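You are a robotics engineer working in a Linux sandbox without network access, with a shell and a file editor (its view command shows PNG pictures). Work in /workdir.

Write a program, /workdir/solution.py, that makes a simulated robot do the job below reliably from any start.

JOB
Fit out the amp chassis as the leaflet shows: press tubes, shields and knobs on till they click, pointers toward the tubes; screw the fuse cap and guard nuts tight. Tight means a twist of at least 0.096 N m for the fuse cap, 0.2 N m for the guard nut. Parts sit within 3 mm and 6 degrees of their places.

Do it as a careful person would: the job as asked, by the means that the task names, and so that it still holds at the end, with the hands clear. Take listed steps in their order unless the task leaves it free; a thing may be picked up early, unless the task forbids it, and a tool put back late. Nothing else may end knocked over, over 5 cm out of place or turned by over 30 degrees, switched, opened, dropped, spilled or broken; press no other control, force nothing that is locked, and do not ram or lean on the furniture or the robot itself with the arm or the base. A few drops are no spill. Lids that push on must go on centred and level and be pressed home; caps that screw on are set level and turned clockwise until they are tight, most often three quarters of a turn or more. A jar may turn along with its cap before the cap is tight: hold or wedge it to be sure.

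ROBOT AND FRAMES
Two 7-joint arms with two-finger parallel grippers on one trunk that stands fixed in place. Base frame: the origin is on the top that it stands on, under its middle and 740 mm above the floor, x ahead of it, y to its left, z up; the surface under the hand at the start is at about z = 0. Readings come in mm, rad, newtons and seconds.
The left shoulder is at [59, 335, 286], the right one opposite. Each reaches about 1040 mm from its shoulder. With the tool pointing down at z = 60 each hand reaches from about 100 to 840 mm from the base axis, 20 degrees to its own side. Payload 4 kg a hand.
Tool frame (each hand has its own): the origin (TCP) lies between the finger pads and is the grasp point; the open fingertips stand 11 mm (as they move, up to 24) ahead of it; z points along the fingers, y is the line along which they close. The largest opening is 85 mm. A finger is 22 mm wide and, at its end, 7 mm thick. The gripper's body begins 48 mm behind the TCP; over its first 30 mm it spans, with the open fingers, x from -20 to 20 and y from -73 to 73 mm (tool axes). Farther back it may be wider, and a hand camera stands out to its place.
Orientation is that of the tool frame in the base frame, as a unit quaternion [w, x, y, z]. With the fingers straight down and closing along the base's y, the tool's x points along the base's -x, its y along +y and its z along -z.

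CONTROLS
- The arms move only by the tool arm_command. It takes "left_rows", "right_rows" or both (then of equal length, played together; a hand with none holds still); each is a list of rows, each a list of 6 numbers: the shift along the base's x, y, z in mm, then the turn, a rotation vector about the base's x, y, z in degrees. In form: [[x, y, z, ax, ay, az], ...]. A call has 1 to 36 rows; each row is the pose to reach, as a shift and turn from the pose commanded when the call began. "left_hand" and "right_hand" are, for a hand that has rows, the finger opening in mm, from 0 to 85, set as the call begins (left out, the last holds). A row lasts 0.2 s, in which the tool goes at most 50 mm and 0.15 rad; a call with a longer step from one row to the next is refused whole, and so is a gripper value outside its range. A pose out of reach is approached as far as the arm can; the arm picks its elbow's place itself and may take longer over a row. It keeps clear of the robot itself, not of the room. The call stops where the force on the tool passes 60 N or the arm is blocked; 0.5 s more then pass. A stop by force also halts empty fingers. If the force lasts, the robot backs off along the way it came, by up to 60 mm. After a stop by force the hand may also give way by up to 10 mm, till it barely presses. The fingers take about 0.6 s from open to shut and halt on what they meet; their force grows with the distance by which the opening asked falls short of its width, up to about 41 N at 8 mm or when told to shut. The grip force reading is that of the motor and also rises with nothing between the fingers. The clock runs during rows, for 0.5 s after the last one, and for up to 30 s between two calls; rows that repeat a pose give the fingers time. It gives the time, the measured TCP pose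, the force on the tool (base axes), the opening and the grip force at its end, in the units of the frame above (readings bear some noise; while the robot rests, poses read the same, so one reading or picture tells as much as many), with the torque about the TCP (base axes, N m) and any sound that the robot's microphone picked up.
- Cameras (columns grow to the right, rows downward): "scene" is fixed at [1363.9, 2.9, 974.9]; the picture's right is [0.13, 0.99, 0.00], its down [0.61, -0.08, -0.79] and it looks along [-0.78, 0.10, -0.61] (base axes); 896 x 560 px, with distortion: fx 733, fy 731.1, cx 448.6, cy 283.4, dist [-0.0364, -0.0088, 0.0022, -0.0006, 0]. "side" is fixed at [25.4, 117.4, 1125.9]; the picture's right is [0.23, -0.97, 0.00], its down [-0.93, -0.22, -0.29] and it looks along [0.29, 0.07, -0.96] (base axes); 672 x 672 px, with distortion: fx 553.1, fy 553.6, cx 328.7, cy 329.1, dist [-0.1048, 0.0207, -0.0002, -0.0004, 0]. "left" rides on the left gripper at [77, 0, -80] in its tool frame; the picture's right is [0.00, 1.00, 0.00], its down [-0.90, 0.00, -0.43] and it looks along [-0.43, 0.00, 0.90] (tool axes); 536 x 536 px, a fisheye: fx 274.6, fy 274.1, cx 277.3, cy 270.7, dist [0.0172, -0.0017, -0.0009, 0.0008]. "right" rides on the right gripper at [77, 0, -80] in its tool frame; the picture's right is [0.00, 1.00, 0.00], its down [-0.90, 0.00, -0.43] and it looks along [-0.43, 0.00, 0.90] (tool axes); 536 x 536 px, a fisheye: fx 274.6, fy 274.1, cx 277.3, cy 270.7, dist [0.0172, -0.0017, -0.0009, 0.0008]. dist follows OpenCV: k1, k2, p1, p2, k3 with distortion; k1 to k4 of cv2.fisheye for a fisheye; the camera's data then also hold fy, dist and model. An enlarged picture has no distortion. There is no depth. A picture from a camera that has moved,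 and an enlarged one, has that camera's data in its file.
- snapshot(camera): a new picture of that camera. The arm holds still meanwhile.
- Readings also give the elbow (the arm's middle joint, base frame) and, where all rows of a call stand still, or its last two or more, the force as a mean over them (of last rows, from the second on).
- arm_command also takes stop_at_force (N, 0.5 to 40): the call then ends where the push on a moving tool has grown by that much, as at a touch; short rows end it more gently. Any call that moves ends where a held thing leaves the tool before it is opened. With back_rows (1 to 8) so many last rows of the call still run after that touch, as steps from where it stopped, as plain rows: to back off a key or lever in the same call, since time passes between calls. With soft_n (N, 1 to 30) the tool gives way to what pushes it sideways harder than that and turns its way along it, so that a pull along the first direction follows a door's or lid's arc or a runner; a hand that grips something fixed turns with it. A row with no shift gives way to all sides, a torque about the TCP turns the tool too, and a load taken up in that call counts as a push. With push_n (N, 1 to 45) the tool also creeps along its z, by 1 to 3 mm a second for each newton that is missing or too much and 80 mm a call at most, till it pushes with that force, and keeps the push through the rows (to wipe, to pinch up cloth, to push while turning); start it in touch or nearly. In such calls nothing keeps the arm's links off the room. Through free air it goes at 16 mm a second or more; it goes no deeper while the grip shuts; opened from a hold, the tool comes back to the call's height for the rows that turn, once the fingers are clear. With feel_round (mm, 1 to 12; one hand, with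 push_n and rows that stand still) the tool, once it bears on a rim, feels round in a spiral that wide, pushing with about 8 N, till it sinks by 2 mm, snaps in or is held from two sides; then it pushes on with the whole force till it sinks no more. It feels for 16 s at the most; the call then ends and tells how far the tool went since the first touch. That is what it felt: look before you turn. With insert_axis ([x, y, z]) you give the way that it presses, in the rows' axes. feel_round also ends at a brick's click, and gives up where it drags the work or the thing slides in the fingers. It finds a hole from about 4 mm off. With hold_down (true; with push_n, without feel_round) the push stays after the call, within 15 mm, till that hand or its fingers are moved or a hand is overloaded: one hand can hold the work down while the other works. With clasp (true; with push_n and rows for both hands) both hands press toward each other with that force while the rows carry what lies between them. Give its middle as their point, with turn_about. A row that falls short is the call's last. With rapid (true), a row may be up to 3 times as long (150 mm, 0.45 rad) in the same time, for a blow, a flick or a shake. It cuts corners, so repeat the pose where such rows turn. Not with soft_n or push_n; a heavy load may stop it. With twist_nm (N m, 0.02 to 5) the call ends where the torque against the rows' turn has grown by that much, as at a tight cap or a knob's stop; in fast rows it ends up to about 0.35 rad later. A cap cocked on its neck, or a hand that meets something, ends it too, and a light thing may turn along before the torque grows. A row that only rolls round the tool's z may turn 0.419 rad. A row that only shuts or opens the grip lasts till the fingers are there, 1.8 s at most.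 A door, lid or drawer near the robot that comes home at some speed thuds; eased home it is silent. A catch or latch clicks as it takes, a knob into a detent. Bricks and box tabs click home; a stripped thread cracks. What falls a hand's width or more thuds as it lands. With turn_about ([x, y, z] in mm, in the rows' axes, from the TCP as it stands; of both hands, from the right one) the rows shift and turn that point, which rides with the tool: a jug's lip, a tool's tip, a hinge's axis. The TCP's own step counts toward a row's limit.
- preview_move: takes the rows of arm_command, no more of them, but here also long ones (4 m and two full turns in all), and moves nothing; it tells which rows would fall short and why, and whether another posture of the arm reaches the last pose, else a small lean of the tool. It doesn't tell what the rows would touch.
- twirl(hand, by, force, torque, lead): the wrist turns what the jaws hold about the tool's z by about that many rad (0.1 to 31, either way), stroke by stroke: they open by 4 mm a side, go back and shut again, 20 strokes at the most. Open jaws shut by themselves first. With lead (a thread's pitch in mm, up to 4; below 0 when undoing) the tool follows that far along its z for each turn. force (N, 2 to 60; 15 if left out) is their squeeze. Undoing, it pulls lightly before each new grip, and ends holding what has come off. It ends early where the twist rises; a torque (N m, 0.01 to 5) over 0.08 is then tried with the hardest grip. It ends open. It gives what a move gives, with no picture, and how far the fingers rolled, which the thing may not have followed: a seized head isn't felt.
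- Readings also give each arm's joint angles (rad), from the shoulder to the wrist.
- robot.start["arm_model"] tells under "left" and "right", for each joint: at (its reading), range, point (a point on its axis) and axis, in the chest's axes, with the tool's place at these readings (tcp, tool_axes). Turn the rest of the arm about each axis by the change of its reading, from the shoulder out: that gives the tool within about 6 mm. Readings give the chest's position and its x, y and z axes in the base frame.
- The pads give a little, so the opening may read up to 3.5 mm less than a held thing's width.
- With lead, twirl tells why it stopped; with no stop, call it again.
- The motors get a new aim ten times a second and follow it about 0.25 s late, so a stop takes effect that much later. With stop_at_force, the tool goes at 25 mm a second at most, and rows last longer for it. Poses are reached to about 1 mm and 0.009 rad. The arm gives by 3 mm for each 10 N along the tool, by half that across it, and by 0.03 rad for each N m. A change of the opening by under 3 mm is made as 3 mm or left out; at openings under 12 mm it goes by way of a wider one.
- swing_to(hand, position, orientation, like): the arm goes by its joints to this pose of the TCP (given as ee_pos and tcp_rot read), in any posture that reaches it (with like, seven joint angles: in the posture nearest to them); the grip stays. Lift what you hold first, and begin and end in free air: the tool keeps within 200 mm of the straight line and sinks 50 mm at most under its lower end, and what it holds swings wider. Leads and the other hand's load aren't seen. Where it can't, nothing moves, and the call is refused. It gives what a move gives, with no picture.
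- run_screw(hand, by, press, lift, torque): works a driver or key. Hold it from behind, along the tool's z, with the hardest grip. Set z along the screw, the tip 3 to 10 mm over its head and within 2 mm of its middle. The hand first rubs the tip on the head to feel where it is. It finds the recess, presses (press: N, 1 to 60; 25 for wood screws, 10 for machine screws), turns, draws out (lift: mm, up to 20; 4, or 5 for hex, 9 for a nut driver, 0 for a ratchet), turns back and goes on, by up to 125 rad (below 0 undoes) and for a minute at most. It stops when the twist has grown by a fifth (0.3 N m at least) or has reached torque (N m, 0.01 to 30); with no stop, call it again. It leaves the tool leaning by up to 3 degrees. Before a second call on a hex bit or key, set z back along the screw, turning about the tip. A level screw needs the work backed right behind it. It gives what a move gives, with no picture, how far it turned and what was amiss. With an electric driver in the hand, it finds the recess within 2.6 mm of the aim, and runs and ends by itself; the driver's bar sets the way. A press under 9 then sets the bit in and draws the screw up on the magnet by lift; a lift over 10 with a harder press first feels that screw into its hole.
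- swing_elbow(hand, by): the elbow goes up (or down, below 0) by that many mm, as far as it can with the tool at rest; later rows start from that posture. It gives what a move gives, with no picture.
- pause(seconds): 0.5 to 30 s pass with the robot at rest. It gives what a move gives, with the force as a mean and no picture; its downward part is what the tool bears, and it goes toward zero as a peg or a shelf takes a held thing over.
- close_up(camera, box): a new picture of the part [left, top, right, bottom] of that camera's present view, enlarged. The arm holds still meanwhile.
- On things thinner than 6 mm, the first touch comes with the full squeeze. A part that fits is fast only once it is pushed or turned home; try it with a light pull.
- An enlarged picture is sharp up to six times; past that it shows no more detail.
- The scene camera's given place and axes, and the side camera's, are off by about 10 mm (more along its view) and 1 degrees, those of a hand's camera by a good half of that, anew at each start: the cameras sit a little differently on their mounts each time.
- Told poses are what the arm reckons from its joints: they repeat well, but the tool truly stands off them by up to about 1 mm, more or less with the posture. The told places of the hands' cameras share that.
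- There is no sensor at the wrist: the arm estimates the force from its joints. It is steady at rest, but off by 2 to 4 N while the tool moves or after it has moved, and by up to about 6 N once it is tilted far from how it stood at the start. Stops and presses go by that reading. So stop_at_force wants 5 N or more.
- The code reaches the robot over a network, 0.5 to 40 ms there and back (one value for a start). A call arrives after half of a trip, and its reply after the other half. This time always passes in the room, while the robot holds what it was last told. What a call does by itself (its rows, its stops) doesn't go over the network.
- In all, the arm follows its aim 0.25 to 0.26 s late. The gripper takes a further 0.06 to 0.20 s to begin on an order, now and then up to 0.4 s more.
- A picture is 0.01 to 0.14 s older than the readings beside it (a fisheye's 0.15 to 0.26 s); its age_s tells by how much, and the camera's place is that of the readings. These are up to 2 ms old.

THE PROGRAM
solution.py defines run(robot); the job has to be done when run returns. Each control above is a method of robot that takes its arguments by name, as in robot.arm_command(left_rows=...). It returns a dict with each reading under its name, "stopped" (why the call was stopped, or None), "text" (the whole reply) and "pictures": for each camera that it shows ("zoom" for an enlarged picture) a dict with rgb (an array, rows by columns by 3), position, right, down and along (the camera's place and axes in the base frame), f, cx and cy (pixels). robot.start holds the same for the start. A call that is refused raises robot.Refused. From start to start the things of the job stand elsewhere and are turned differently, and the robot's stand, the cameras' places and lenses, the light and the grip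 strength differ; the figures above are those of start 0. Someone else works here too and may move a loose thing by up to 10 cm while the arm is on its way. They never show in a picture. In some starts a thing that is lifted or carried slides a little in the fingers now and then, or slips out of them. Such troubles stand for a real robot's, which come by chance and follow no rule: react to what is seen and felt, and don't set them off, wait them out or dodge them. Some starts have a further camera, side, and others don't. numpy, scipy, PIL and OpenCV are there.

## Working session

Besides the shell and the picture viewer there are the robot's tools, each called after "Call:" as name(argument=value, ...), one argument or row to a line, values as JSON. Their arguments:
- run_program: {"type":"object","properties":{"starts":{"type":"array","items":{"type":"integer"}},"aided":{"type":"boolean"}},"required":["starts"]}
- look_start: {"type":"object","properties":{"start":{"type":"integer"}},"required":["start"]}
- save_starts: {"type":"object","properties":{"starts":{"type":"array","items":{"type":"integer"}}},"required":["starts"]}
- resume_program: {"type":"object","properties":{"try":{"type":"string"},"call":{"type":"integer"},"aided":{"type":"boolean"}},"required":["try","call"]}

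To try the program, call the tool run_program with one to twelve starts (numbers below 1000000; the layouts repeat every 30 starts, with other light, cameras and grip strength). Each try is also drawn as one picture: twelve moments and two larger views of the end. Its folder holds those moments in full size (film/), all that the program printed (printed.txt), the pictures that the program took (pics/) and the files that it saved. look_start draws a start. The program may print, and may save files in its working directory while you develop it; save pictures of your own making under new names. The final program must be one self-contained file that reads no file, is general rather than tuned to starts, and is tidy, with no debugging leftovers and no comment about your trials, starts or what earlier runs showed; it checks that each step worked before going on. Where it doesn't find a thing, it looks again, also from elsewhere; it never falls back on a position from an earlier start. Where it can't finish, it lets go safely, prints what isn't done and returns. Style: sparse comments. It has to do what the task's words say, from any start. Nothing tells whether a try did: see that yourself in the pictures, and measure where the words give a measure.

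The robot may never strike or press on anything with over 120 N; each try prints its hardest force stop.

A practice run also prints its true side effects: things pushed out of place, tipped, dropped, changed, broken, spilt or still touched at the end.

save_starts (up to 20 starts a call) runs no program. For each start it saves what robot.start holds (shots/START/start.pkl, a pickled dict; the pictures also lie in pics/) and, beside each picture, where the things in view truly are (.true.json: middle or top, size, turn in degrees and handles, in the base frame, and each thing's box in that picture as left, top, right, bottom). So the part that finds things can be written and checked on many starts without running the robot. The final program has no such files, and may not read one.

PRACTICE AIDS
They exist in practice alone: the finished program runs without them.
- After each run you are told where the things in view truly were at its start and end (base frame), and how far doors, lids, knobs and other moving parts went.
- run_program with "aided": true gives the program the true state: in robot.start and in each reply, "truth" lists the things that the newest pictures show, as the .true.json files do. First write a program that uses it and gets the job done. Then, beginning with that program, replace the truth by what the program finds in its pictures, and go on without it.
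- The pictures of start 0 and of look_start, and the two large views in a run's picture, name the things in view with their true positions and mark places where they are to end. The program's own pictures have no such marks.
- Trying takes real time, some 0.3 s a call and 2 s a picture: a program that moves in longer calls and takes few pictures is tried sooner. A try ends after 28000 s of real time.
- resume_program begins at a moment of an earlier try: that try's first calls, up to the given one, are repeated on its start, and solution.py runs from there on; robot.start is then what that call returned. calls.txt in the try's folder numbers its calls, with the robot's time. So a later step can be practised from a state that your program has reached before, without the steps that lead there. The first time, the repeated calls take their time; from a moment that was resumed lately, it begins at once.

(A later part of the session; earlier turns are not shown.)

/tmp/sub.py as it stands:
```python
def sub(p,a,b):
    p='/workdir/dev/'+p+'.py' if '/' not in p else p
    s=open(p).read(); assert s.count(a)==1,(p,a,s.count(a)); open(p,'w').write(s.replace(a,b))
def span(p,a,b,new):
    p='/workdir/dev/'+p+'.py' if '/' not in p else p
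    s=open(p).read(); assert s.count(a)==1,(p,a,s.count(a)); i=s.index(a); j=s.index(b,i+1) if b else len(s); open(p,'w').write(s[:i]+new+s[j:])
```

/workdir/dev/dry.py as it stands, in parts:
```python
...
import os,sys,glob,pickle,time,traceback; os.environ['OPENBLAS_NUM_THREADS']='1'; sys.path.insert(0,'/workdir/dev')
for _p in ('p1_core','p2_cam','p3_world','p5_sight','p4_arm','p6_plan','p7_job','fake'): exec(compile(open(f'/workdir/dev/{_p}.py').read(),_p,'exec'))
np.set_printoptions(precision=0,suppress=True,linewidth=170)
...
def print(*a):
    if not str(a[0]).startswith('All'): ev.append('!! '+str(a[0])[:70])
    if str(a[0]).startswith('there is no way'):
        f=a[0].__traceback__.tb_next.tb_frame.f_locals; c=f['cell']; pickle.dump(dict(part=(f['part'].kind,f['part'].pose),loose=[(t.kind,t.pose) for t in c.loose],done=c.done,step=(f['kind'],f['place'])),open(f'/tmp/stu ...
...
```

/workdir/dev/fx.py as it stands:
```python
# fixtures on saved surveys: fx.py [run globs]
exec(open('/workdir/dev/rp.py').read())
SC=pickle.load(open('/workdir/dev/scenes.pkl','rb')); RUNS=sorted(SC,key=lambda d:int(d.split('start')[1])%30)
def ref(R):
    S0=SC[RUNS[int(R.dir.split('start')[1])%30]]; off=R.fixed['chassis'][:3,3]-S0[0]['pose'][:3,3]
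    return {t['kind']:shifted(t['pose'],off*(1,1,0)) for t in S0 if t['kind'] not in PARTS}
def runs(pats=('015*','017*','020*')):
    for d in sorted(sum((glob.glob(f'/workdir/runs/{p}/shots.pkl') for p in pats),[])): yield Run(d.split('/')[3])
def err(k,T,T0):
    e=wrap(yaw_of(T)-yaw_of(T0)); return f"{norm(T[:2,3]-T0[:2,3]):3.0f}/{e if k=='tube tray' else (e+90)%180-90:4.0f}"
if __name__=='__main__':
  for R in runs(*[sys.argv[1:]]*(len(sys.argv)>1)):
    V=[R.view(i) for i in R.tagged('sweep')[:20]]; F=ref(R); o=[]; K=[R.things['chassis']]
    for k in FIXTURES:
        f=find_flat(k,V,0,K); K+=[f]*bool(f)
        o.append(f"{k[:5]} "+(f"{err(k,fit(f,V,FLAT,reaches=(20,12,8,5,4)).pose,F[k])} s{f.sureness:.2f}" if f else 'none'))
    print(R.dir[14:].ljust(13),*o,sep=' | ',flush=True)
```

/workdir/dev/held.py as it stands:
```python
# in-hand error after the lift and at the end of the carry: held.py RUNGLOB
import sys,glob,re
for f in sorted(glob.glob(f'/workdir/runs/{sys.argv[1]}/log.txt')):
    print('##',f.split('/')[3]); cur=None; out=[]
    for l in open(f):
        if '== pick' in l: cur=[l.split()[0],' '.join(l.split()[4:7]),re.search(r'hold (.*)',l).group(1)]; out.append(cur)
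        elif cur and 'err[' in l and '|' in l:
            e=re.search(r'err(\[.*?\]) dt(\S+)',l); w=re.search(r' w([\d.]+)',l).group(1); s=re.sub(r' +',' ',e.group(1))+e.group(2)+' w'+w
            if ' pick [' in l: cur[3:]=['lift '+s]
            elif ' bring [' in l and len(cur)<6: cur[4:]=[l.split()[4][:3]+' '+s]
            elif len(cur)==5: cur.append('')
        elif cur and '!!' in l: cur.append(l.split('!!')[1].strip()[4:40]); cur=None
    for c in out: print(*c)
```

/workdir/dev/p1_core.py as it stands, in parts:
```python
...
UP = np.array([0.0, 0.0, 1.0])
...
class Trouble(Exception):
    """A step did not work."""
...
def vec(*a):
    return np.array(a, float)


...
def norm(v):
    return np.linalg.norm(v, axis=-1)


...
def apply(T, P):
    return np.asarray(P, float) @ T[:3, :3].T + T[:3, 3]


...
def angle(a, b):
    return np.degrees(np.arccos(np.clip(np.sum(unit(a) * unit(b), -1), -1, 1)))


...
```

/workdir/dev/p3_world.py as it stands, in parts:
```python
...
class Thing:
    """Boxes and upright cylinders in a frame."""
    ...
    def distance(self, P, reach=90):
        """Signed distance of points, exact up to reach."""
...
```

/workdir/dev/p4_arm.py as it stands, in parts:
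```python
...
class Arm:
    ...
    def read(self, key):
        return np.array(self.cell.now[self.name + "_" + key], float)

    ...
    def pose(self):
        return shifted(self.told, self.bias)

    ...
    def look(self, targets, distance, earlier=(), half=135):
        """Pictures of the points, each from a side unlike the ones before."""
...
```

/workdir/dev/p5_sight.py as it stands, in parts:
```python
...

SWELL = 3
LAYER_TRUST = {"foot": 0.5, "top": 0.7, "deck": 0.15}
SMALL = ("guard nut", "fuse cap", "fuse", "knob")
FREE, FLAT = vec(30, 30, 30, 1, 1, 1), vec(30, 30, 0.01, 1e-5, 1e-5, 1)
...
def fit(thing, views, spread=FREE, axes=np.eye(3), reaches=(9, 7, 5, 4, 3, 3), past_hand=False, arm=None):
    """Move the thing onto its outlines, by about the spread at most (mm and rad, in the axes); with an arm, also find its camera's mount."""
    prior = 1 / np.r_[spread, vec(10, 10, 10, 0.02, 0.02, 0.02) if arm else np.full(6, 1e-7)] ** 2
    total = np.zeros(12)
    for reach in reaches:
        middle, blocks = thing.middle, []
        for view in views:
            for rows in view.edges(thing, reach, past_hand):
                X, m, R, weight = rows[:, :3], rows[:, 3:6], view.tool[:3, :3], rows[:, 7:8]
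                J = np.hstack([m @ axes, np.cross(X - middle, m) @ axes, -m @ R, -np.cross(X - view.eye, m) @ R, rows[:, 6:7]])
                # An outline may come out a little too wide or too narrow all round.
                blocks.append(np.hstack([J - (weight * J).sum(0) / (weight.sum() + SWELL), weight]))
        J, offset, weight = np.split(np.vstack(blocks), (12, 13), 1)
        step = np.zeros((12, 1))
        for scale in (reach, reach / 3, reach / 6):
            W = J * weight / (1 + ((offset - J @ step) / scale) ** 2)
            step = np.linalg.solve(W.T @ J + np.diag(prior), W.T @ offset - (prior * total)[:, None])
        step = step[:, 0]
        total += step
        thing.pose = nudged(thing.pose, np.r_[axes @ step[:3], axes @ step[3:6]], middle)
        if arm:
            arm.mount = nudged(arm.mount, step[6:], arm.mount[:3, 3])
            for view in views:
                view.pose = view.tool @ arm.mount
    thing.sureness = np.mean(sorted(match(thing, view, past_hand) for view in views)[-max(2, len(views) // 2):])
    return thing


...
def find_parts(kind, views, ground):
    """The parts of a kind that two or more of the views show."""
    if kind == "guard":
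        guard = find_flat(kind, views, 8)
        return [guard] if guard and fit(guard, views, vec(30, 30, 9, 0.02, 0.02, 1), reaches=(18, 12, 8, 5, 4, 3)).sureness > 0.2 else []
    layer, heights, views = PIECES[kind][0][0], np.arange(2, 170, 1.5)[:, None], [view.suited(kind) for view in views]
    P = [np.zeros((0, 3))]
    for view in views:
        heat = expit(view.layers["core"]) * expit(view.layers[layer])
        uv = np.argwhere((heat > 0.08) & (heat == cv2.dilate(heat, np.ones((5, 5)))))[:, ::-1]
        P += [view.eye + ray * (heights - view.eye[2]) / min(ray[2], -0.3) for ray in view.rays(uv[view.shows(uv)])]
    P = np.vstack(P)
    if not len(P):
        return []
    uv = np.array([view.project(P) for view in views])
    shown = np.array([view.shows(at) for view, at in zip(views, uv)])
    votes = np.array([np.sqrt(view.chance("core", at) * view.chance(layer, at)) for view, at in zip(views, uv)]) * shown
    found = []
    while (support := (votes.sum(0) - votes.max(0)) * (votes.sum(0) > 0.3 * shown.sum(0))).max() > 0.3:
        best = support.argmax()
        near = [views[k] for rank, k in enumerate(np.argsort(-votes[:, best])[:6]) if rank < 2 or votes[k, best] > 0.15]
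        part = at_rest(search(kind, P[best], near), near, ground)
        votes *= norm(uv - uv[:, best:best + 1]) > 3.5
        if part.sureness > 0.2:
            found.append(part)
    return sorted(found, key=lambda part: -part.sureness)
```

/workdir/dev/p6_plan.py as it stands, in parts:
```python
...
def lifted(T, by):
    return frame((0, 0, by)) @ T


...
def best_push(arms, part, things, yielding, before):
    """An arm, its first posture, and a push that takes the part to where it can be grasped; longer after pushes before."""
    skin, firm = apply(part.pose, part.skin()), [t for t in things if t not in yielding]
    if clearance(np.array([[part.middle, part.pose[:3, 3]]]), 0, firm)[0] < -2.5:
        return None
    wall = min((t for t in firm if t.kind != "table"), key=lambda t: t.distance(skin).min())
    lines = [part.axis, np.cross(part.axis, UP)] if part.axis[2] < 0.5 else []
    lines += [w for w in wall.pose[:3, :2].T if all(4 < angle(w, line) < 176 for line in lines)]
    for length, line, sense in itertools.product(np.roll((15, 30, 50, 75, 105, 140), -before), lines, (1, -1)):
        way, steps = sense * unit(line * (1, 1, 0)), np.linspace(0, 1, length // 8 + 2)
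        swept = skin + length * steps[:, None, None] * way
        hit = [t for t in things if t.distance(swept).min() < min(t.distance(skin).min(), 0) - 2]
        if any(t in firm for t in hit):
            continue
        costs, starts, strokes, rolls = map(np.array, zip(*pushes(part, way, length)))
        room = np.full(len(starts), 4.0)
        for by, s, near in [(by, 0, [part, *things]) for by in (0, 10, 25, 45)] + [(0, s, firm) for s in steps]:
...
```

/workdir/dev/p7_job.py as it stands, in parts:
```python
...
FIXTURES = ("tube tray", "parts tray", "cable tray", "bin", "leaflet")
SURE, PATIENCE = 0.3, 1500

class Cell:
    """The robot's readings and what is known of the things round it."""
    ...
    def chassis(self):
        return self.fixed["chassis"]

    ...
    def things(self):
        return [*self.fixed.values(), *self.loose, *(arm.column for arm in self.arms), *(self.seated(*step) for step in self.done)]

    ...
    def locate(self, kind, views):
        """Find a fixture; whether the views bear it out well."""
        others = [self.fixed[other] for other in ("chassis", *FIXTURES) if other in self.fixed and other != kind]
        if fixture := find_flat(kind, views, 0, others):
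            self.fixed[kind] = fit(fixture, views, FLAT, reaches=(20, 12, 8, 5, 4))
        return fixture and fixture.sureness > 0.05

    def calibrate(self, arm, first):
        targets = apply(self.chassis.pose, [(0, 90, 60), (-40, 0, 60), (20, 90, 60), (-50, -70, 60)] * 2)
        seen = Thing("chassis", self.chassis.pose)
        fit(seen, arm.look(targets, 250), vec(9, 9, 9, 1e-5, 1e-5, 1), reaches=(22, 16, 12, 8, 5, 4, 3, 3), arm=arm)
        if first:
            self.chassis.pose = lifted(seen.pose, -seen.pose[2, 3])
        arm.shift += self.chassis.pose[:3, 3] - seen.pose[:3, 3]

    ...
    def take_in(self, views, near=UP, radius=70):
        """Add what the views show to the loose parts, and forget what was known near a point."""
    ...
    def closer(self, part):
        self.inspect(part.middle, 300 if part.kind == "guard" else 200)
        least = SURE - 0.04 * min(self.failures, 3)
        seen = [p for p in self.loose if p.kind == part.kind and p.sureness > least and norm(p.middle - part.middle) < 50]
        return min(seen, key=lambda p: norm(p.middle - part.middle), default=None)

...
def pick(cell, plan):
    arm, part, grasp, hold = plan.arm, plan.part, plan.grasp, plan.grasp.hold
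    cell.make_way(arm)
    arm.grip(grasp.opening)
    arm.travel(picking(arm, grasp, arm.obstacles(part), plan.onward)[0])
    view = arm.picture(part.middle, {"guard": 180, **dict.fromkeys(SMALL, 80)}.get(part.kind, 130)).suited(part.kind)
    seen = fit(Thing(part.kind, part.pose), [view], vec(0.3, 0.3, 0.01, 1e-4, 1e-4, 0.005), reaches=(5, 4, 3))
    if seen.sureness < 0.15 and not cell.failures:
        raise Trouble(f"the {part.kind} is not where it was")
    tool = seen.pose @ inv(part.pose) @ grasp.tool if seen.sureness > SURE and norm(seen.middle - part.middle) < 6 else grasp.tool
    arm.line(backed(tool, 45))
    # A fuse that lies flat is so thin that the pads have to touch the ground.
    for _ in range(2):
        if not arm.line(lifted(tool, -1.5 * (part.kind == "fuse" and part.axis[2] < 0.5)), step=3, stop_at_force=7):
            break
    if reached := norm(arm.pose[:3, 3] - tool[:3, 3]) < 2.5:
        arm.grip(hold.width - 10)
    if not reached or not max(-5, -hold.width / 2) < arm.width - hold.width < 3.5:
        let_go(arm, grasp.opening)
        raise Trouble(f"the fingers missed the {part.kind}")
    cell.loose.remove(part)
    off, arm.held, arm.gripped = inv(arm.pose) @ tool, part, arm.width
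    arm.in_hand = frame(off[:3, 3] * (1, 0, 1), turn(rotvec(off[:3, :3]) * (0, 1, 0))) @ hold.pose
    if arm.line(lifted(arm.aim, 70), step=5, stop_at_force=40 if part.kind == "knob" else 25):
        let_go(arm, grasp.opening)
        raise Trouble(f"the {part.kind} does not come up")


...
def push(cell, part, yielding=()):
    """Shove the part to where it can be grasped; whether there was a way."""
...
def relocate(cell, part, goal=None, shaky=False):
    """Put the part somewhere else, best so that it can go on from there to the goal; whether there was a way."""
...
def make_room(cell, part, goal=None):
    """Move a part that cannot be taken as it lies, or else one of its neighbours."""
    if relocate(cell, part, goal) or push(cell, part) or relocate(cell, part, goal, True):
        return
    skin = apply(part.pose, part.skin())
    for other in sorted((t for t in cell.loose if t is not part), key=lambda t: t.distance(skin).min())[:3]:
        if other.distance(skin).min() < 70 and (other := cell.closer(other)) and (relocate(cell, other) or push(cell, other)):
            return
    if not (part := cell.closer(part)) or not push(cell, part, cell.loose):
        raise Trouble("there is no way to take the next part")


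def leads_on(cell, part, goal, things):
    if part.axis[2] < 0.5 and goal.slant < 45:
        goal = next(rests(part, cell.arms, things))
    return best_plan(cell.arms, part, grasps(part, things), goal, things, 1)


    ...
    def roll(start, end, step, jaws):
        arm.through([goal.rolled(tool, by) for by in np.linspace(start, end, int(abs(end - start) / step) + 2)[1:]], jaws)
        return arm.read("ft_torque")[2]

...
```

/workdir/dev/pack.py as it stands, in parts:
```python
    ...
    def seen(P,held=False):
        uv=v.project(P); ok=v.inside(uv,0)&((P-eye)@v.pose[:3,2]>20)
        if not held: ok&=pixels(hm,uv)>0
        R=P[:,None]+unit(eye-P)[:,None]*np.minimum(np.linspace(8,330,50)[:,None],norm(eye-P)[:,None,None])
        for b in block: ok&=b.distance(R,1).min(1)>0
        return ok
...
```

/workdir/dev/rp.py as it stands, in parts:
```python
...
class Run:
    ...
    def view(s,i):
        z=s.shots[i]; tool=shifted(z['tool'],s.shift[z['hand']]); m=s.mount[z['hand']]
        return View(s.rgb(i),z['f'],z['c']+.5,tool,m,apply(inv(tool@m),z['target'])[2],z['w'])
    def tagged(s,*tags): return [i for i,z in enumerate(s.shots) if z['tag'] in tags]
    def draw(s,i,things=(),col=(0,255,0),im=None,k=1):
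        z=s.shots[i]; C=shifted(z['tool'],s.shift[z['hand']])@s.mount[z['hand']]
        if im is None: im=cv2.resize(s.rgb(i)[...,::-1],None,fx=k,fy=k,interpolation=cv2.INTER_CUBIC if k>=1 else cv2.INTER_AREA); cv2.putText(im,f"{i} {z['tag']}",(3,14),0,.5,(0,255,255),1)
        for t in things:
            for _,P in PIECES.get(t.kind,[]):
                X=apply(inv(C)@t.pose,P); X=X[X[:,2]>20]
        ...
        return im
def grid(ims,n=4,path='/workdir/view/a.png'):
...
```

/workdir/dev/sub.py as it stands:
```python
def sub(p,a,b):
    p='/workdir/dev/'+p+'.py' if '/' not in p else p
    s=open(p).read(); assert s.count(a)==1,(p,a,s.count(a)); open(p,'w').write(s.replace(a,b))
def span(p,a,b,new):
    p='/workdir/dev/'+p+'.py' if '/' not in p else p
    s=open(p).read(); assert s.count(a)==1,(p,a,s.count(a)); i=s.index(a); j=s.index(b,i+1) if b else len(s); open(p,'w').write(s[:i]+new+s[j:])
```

```bash
cd /workdir; grep -h "== survey" runs/021*/log.txt runs/020*/log.txt runs/017*/log.txt | cut -c1-150; tail -1 train3.log
```

```text
87 186 == survey [339.6 -89.2] 0.8750010223017176 [array([ 0.6, -2.5,  0. ]), array([ 0. ,  0. , -0.4])] 
94 213 == survey [336.3 117.3] 0.04435515090011497 [array([ 1.7, -0.1,  5. ]), array([ 0. ,  0. , -0.7])] 
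89 207 == survey [279.1 -31.9] -0.5402141771353297 [array([ 1.4, -0.7,  1.3]), array([ 0. ,  0. , -0.6])] 
84 167 == survey [344.  -71.6] -0.15238090273396465 [array([ 1.8, -1.1, -0.4]), array([0. , 0. , 0.8])] 
97 212 == survey [271.1  13.5] -2.6214289429238917 [array([ 1.3, -2. ,  0.5]), array([0. , 0. , 3.6])] 
94 217 == survey [326.6 120.3] -0.029791250594879706 [array([1.1, 1.4, 2.7]), array([0. , 0. , 1.8])] 
84 172 == survey [346.3 -79.4] -5.1595942414011375 [array([ 0.5,  1.8, -0.1]), array([0. , 0. , 2.4])] 
89 211 == survey [276.   69.9] -0.11117799772900917 [array([ 1.6,  0.6, -0.2]), array([0. , 0. , 0.1])] 
92 209 == survey [ 341.1 -170.6] -2.4369839261574398 [array([0. , 0. , 0.2]), array([ 0.7, -0.7, -0.5])] 
90 220 == survey [ 332.  -192.1] 0.4926209543431369 [array([ 0. ,  0. , -1.1]), array([-1.8,  0.8,  1.2])] 
92 204 == survey [252.1 153.3] 0.19838131069898107 [array([ 0.5, -1.4,  0.5]), array([0. , 0. , 2.6])] 
87 195 == survey [326.   70.6] 0.03233357523431125 [array([ 0.7,  2. , -0.5]), array([0. , 0. , 0.3])] 
91 211 == survey [333.2 -93.4] 178.37905423543614 [array([-0.1,  1.5,  0.9]), array([0. , 0. , 1.5])] 
84 170 == survey [331.7 -67.1] 0.9411854322353755 [array([ 0.9, -0. , -1.8]), array([0. , 0. , 0.2])] 
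89 209 == survey [325.4  70.1] 0.05429529072838974 [array([ 0.9,  0.6, -5.5]), array([0. , 0. , 1.9])] 
88 199 == survey [322.7 -37.7] 1.706601323376458 [array([ 2.1, -0.6, -2.1]), array([0. , 0. , 0.9])] 
90 212 == survey [328.6  13.6] -1.0159973454000968 [array([-1.7, -0.8, -1.6]), array([0. , 0. , 0.6])] 
88 210 == survey [324.6  20.2] 0.0549458246506642 [array([-1.6, -0.9,  1.8]), array([0. , 0. , 2.2])] 
92 201 == survey [325.2 -79.5] -0.20859792460610826 [array([-1.1,  1.3, -0.5]), array([0. , 0. , 0.2])] 
86 176 == survey [324.2 -80.3] -0.05338516035775919 [array([ 0.7, -1.1, -4.2]), array([ 0. ,  0. , -1.3])] 
95 218 == survey [275.4  70.4] -0.2291633966893661 [array([-0.5,  1.7, -2.1]), array([0. , 0. , 1.4])] 
92 217 == survey [322. -37.] 1.882203395568978 [array([ 1.4, -0. ,  0.1]), array([0. , 0. , 0.9])] 
88 196 == survey [ 325.9 -180.2] 0.09724423575345978 [array([ 0. ,  0. , -0.6]), array([ 0.8, -0.3, -0.4])] 
89 206 == survey [330.1  13.7] -1.061871401742671 [array([ 0. ,  2.6, -3. ]), array([0. , 0. , 3.1])] 
85 194 == survey [325.5 -81.6] 0.2133284781904042 [array([ 1.5, -0.9, -1.5]), array([0. , 0. , 0.7])] 
89 198 == survey [330.5  26.6] 0.6196114737051528 [array([-0.8, -1.3,  0.6]), array([ 0. ,  0. , -0.3])] 
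88 198 == survey [326.   19.1] -0.28435112684403785 [array([ 1.3,  0.9, -4.1]), array([0., 0., 2.])] 
95 211 == survey [ 324.6 -180.5] -0.24924584872208577 [array([ 0.,  0., -2.]), array([-1.2,  0.4,  1.2])] 
31499 8900 259.7 14.4 42.6 8.4 16.6 9.3 25.5 11.5 6.8 12.6 11.6 8.5 16.6 8.3 11.9 18.1 9.7 5.5 4.2 17.7
```

```bash
cd /workdir/dev; python3 - <<'E'
exec(open('/workdir/dev/sub.py').read())
sub('p7_job','''        fit(seen, arm.look(targets, 250), vec(9, 9, 9, 1e-5, 1e-5, 1), reaches=(22, 16, 12, 8, 5, 4, 3, 3), arm=arm)
        if first:
            self.chassis.pose = lifted(seen.pose, -seen.pose[2, 3])
''','''        fit(seen, arm.look(targets, 250), FLAT, reaches=(22, 16, 12, 8, 5, 4, 3, 3), arm=arm)
        if first:
            self.chassis.pose = seen.pose
''')
E
grep -n "pic" ../runs/021_start11/log.txt | awk '$1+0>0' | sed -n '95,112p'; cat > /tmp/b.py <<'E'
exec(open('/workdir/dev/rp.py').read())
R=Run('021_start11'); I=[i for i,z in enumerate(R.shots) if 500<=z['call']<=512]; print(I)
L=[Thing(k,T) for k,T,s in R.shots[I[-1]]['loose']]
grid([R.draw(i,L+list(R.things.values()),k=1) for i in I[-6:]],3)
E
python3 /tmp/b.py
```

```text
229:199 400    arm_c r install pick [ 365.1 -481.8  189.7] d [-0.4  0.3  0.3] F [ 0.7  1.8 -2. ] Mz-0.02 w45.9 | [ 365.1 -482.6  135.4] t0.8 err[-1.9 -1.6 -0.6] dt0.8 dyaw0.2 
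233:203 408    pic 64 <lambda>
237:207 418    pic 65 let_go
241:210 422    pic 66 inspect
244:213 428    pic 67 inspect
246:215 431    pic 68 inspect
248:215 431 == pick right slant0 w25 open39 tilt0 cost2.4 hold [ 0.   0.  31.6]
249:216 435    arm_c r pick grip [ 495.3 -371.4  125.7] d [-0.5 -0.4 -0.5] F [-0.1  0.2  0.2] Mz0.10 w39.4  
250:217 438    swing r install pick [ 494.2 -361.1   99.6] d [-0.4  0.  -0.1] F [0.5 1.1 1.1] Mz0.07 w39.4  
251:218 438    pic 69 pick
252:219 439    arm_c r install pick [ 494.3 -360.5   84.3] d [ 0.1  0.2 -0.4] F [0.6 2.3 1. ] Mz0.06 w39.4  
253:220 443    arm_c r install pick [ 494.3 -360.7   39.7] d [0.1 0.  0. ] F [-0.2  1.   1. ] Mz0.03 w39.4  
254:221 444    arm_c r pick grip [ 494.2 -360.8   39.7] d [ 0.  -0.1  0. ] F [-0.1  1.   1.2] Mz-0.03 w24.5  
255:222 447    arm_c r install pick [ 494.7 -360.8  109.9] d [ 0.5 -0.1  0.2] F [0.5 0.5 0.8] Mz0.08 w24.5 | [ 494.7 -360.8   84.8] t0.0 err[-1.3 -0.8 -0.2] dt0.0 
259:226 454    pic 70 <lambda>
264:231 462    pic 71 let_go
351:316 713    pic 72 inspect
353:318 718    pic 73 inspect
[98, 99, 100, 101, 102, 103, 104]
```

View /workdir/view/a.png

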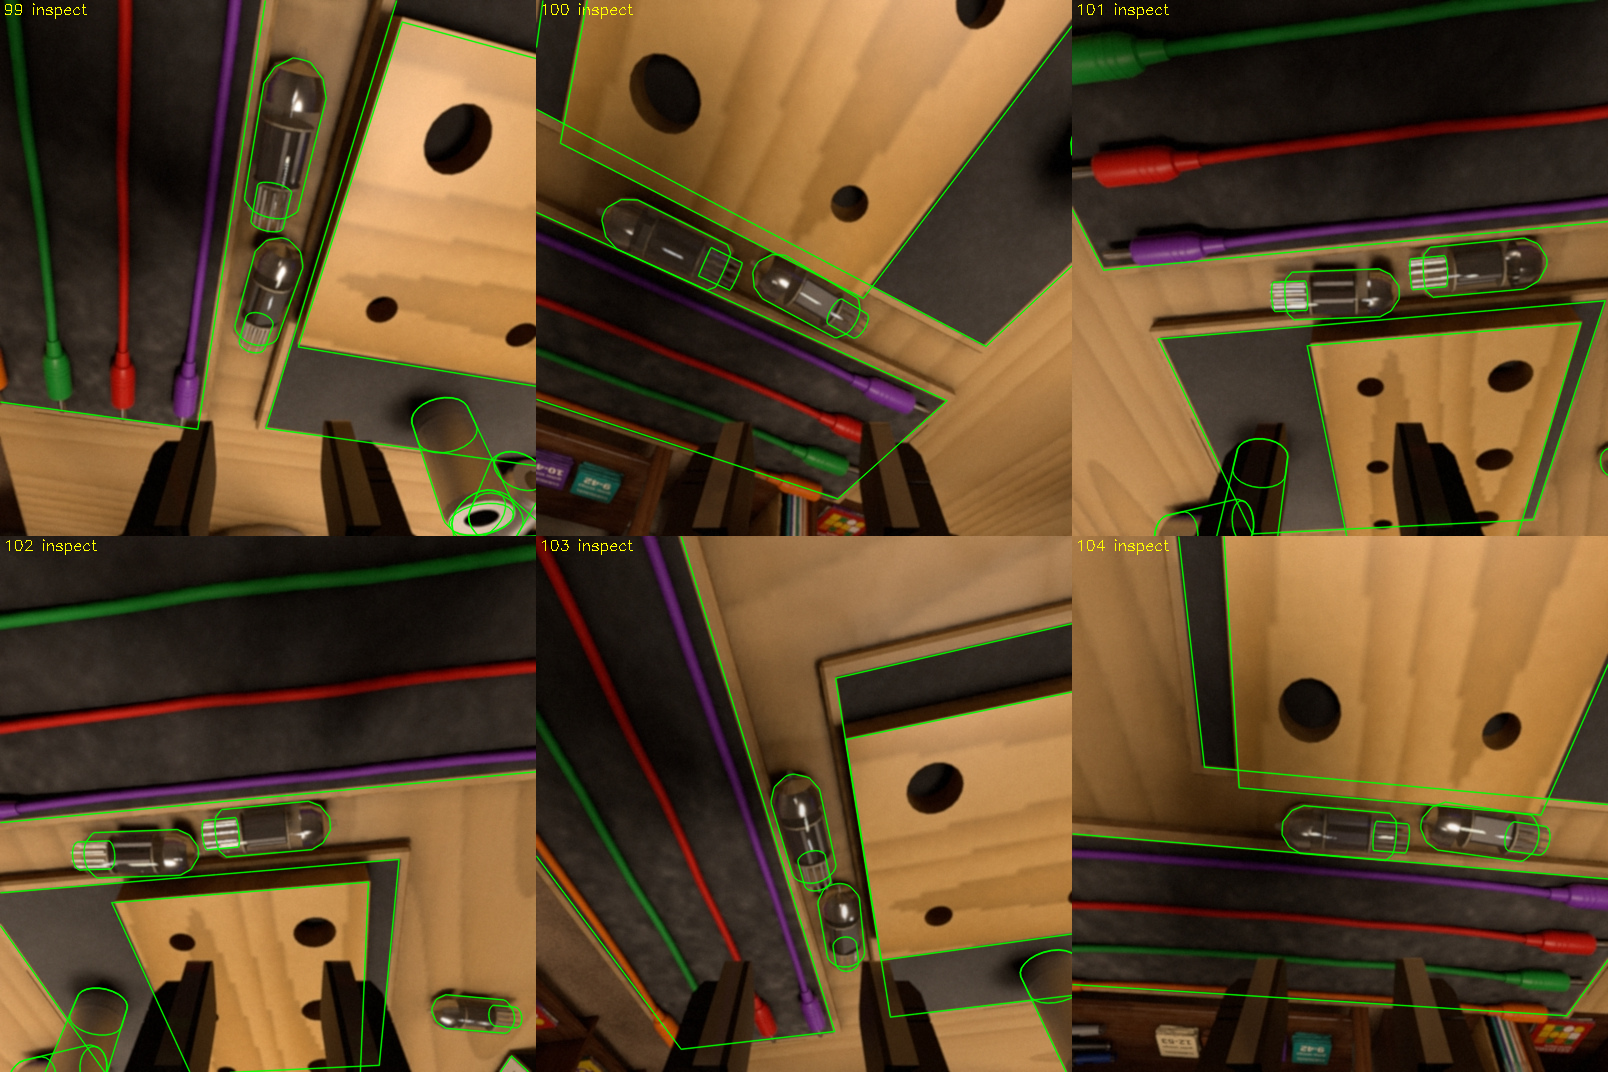

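```bash
cd /workdir/dev; python3 - <<'E'
exec(open('/workdir/dev/sub.py').read())
span('p7_job','''    for other in sorted((t for t in cell.loose if t is not part)''','''def leads_on(''','''    near = sorted((t for t in cell.loose if t is not part and t.distance(skin).min() < 70), key=lambda t: t.distance(skin).min())[:3]
    if any((seen := cell.closer(other)) and (relocate(cell, seen) or push(cell, seen)) for other in near):
        return
    if not any((seen := cell.closer(other)) and push(cell, seen, cell.loose) for other in [part, *near]):
        raise Trouble("there is no way to take the next part")


''')
sub('p6_plan','np.roll((15, 30, 50, 75, 105, 140), -before)','np.roll((15, 30, 50, 75, 105, 140, 180), -before)')
E
cat > sv.py <<'E'
# survey replay against truth: sv.py run globs  (env NET, Q)
exec(open('/workdir/dev/fx.py').read().split("if __name__")[0])
NAME={'power tube':'power tube','rectifier tube':'rectifier','preamp tube':'preamp tube','tube shield':'shield','guard nut':'guard nut','fuse cap':'fuse cap','fuse':'fuse','pointer knob':'knob','tube guard':'guard'}
def cen(p): return apply(p.pose,(3*(p.kind=='knob'),0,p.high[2]/2))
class C: take_in=Cell.take_in; done=[]
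def world(R): c=C(); c.fixed=dict(R.things); c.loose=[]; return c
if __name__=='__main__':
  for R in runs(sys.argv[1:]):
    I=R.tagged('sweep')[:20]; V=[R.view(i) for i in I]; c=world(R); c.take_in(V); T=[t for t in R.shots[I[-1]]['truth'] if t['name'] in NAME]; o=[]; L=list(c.loose)
    for t in T:
        k=NAME[t['name']]; p=min((p for p in L if p.kind==k and norm(cen(p)-t['centre'])<20),key=lambda p:norm(cen(p)-t['centre']),default=None)
        if p: L.remove(p); e=norm(cen(p)-t['centre']); dt=angle(p.axis,UP)-t['tilt']
        o.append(f"{k[:3] if k[:4]!='guar' and k!='fuse cap' else k[-3:]}"+(f"{p.sureness*100:.0f}"+(f"(e{e:.0f} dt{dt:.0f})" if e>4 or abs(dt)>6 else '') if p else '-MISS'))
    print(R.dir[14:],*o,'| rest',*[f"{p.kind}{p.sureness*100:.0f}" for p in L],flush=True)
E
cp ../net3.pkl ../net3b.pkl; tail -1 ../train3.log; time NET=net3b.pkl python3 sv.py '021*'; NET=net3a.pkl Q=16 python3 sv.py '021_start1[348]'
```

```text
31499 8900 259.7 14.4 42.6 8.4 16.6 9.3 25.5 11.5 6.8 12.6 11.6 8.5 16.6 8.3 11.9 18.1 9.7 5.5 4.2 17.7
021_start11 ard33 fus32 rec48 pow54 pow47 nut63 nut61 pre33 pre30 pre39 shi46 shi47 shi45 cap63 kno41 | rest knob45 knob43
021_start12 ard36 fus28 rec45 pow58 pow50 nut62 nut59 pre56 pre48 pre44 shi49 shi54 shi46 cap41 kno44 | rest knob48 knob45
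021_start13 ard20 fus30 rec65 pow49 pow66 nut64 nut65 pre45 pre50 pre45 shi61 shi49 shi51 cap63 kno43 | rest knob41 knob40
021_start14 ard-MISS fus33 rec65 pow50 pow54 nut57 nut56(e2 dt-13) pre47 pre49 pre38 shi44 shi52 shi46 cap57 kno40 | rest knob47 knob40
021_start15 ard-MISS fus27 rec56 pow53 pow66 nut53 nut55 pre46 pre39 pre42 shi55(e5 dt-1) shi52 shi50 cap55 kno36 | rest knob33 knob33
021_start16 ard42 fus24 rec54 pow39 pow58 nut56 nut63 pre40 pre45 pre43 shi50 shi49 shi55 cap65 kno41 | rest knob39 knob38
021_start17 ard38 fus27 rec54 pow53 pow58 nut65 nut28 pre46 pre44 pre52 shi44 shi41 shi51 cap57 kno44 | rest knob45 knob39
021_start18 ard33 fus26 rec57 pow55 pow56 nut59 nut59 pre44 pre42 pre41 shi46 shi44 shi43 cap66 kno-MISS | rest knob37 knob36
021_start13 ard-MISS fus24 rec23 pow36 pow45 nut64 nut63 pre35 pre43 pre43 shi53 shi43 shi45 cap61 kno41 | rest knob38 knob34
021_start14 ard-MISS fus32 rec-MISS pow34 pow35 nut62 nut61(e2 dt-13) pre46 pre39 pre27 shi48 shi48 shi44 cap56 kno33(e2 dt10) | rest knob45 knob39
021_start18 ard-MISS fus28 rec22 pow39 pow39 nut60 nut58 pre39(e5 dt-0) pre37 pre36 shi53 shi39 shi44 cap59 kno-MISS | rest knob35 knob29
real	2m46.447s
user	1m41.428s
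sys	0m1.024s
```

View /workdir/view/a.png

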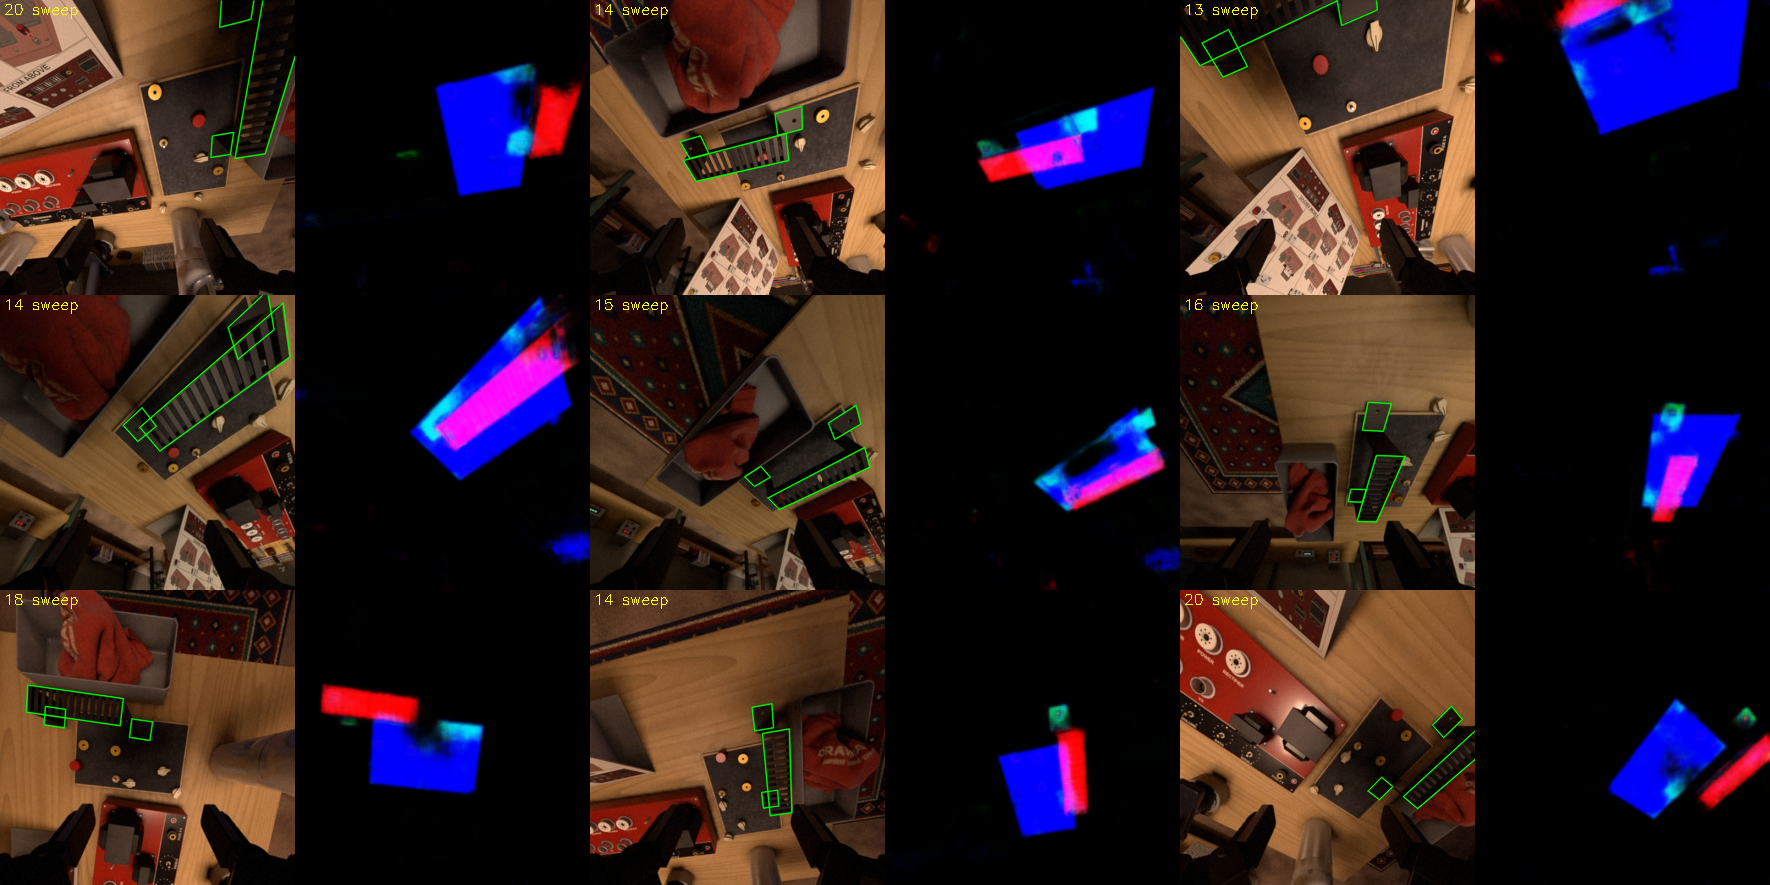

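```bash
cd /workdir/dev; python3 - <<'E'
exec(open('/workdir/dev/sub.py').read())
sub('p5_sight','[-max(2, len(views) // 2):])','[-np.clip(len(views) // 2, 2, 4):])')
sub('p5_sight','''        return [guard] if guard and fit(guard, views, vec(30, 30, 9, 0.02, 0.02, 1), reaches=(18, 12, 8, 5, 4, 3)).sureness > 0.2 else []''',
'''        guard = guard and fit(guard, views, vec(30, 30, 9, 0.02, 0.02, 1), reaches=(18, 12, 8, 5, 4, 3))
        return [guard] if guard and guard.sureness > FAINT else []''')
sub('p5_sight','if part.sureness > 0.2:','if part.sureness > FAINT:')
sub('p5_sight','SWELL = 3\n','SWELL, FAINT, SURE = 3, 0.15, 0.3\n')
sub('p7_job','SURE, PATIENCE = 0.3, 1500','PATIENCE = 1500')
sub('p7_job','least = SURE - 0.04 * min(self.failures, 3)','least = max(SURE - 0.05 * self.failures, FAINT)')
sub('p7_job','if seen.sureness < 0.15 and not','if seen.sureness < FAINT and not')
sub('p7_job','fixture.sureness > 0.05','fixture.sureness > 0.08')
E
grep -E '==|!!|Trace' ../runs/021_start17/log.txt | cut -c1-150 | awk 'NR>20' | grep -v "== install" | head -70; python3 scr.py 2>&1 | tail -20; cat scr.py
```

```text
221 484 == closer guard [ 365.  -482.2   64.8] -> [ 365.  -482.7   66. ] t1.0 err[ 0.  -0.7 -0. ] dt1.0 dyaw0.2 s0.37
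221 484 == pick right slant0 w46 open60 tilt1 cost1.7 hold [  0.    0.  111.8]
245 531 == closer guard nut [ 427.7 -357.8   14.6] -> [ 428.4 -357.6   14.6] t0.0 err[ 0.4  0.4 -0.4] dt0.0 s0.74
245 531 == pick right slant0 w25 open39 tilt0 cost2.5 hold [ 0.   0.  31.6]
260 562 == screw guard nut
364 885 == closer guard nut [ 524.9 -403.5   11.8] -> [ 523.1 -403.2   12.3] t90.0 err[0.1 0.8 0.3] dt0.0 s0.37
364 885 == relocate guard nut
364 885 == pick right slant75 w25 open39 tilt15 cost6.0 hold [-10.6   0.   23.4]
381 923 == relocated True
388 937 == closer guard nut [ 553.3 -417.4   10.6] -> [ 548.4 -419.5    6.6] t0.0 err[ 1.4  0.5 -0.4] dt0.0 s0.73
388 937 == pick right slant0 w25 open39 tilt0 cost2.9 hold [ 0.   0.  31.6]
404 966 == screw guard nut
505 1273 == closer preamp tube [329.6 194.5  47. ] -> [329.9 195.   47. ] t0.0 err[ 0.9  1.  -0. ] dt0.0 s0.43
505 1273 == pick right slant0 w21 open35 tilt0 cost2.0 hold [ 0.   0.  43.8]
535 1343 == closer preamp tube [351.1 371.   10.4] -> [350.8 371.1  10.4] t90.0 err[-0.2  1.1  0.4] dt-1.0 s0.50
535 1343 == relocate preamp tube
535 1343 == relocated False
535 1343 == push preamp tube ('left', array([304.1, 375.3,  31.7]), array([110.9,   3.9,  -0. ]), np.False_)
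547 1374 == closer preamp tube [461.7 374.7  10.4] -> [455.4 375.2  10.4] t90.0 err[0.4 1.2 0.4] dt-1.0 s0.54
547 1374 == relocate preamp tube
547 1374 == pick left slant90 w21 open35 tilt15 cost3.6 hold [-33.    0.   20.8]
561 1399 == relocated True
567 1410 == closer preamp tube [509.5 320.5  10.7] -> [508.9 318.2  10.4] t90.0 err[-1.1  1.2  0.4] dt-1.0 s0.51
567 1410 == pick right slant60 w21 open35 tilt30 cost5.5 hold [28.6  0.  37.3]
601 1501 == closer preamp tube [519.7 183.9  10.4] -> [521.  184.   10.4] t90.0 err[1.  3.  0.4] dt-1.0 s0.57
601 1501 == pick left slant60 w21 open35 tilt30 cost5.2 hold [-28.6   0.   37.3]
604 1505 !! the preamp tube is not where it was
604 1505 == check [346.3 -79.4]
613 1526 == checked [346.3 -79.4]
623 1547 == closer preamp tube [521.  184.   10.4] -> [520.4 182.9  10.4] t90.0 err[0.4 1.9 0.4] dt-1.0 s0.46
623 1547 == pick left slant60 w21 open35 tilt30 cost5.8 hold [28.6  0.  37.3]
651 1606 == closer shield [273.9 212.5  29.8] -> [271.4 213.6  23.9] t90.0 err[ 0.4  1.6 -0.1] dt0.0 s0.57
651 1606 == pick left slant60 w31.5 open37.5 tilt33 cost7.5 hold [40.7  0.  43.6]
681 1658 == closer shield [226.1 353.5  23.9] -> [224.9 354.6  25.8] t90.6 err[0.9 0.6 1.8] dt0.6 s0.55
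681 1658 == pick right slant60 w31.5 open45.5 tilt31 cost3.7 hold [32.9  0.  35.6]
718 1755 == closer shield [114.5 219.6  18.4] -> [113.7 221.   15.9] t90.0 err[-0.3  1.  -0.1] dt-0.0 s0.56
718 1755 == relocate shield
718 1755 == pick right slant110 w31.5 open45.5 tilt20 cost2.8 hold [35.7  0.   3.6]
736 1809 == relocated True
742 1820 == closer shield [150.  -39.4  15.4] -> [144.7 -35.8  15.9] t90.0 err[ 0.7  0.2 -0.1] dt-0.0 s0.52
742 1820 == pick left slant60 w31.5 open45.5 tilt33 cost6.5 hold [-32.9   0.   39.1]
781 1918 == closer fuse [ 395.9 -355.1   24. ] -> [ 395.4 -355.1   24. ] t0.0 err[ 0.4 -0.1 -0. ] dt0.0 s0.34
781 1918 == pick right slant0 w6 open20 tilt0 cost1.8 hold [ 0.   0.  42.4]
804 1963 == closer fuse cap [ 516.6 -324.5   15.6] -> [ 517.  -324.8   14.3] t25.6 err[ 1.   0.2 -1.7] dt-0.4 s0.61
804 1963 == pick right slant30 w24.4 open38.4 tilt4 cost4.5 hold [ 4.   0.  27.6]
825 2006 == screw fuse cap
866 2160 == closer knob [ 358.4 -409.6   18.6] -> [ 356.1 -411.6   18.6] t0.0 s0.48
866 2160 == pick right slant0 w11.2 open25.2 tilt0 cost2.7 hold [ 0.  0. 39.]
888 2195 == top knob
913 2236 == closer knob [ 284.4 -415.6   18.6] -> [ 282.8 -416.8   18.6] t0.0 err[-0.2  1.2 -0.4] dt0.0 dyaw0.2 s0.55
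913 2236 == pick right slant15 w32 open46 tilt15 cost5.8 hold [ 3.5 -3.  29.6]
936 2272 == top knob
962 2314 == closer knob [ 195.8 -397.6   10.6] -> [ 199.6 -397.9   10.6] t0.0 s0.48
962 2314 == relocate knob
962 2314 == relocated False
962 2314 == push knob ('right', array([ 207.9, -426.4,   30. ]), array([-0., 36., -0.]), np.False_)
973 2344 == closer knob [ 196.8 -361.5   10.6] -> [ 199.3 -366.9   10.6] t0.0 s0.52
973 2344 == pick left slant0 w11.2 open25.2 tilt0 cost3.1 hold [ 0.  0. 39.]
1011 2434 !! All parts are fitted.
Traceback (most recent call last):
  File "/workdir/dev/scr.py", line 2, in <module>
    for f in sorted(glob.glob(f'/workdir/runs/{sys.argv[1]}*/log.txt')):
                                               ~~~~~~~~^^^
IndexError: list index out of range
import sys,re,glob
for f in sorted(glob.glob(f'/workdir/runs/{sys.argv[1]}*/log.txt')):
    L=open(f).read().split('\n')
    for i,l in enumerate(L):
        if '== screw' not in l: continue
        out=[]; prev=None; first=None
        for m in L[i+1:]:
            if '==' in m or '!!' in m: break
            g=re.search(r'(screw roll|screw grip).*Mz(-?[\d.]+) w([\d.]+).*\[(.*)\] *$',m)
            if not g: continue
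            if g[1]=='screw roll': prev=g
            elif prev: out.append(f"{float(prev[2])*100:.0f}/{float(g[2])*100:.0f}"); last=g[4]; first=first or g[4]; out[-1]+='*'*(len(out)>1 and last==before); before=last
        print(f.split('/')[-2][4:],l.split()[0],l.split()[-1],len(out),first and first[1:3],first and last[1:3],' '.join(out[:3]),'..',' '.join(out[-9:]),m[-22:] if '!!' in m else '')
```

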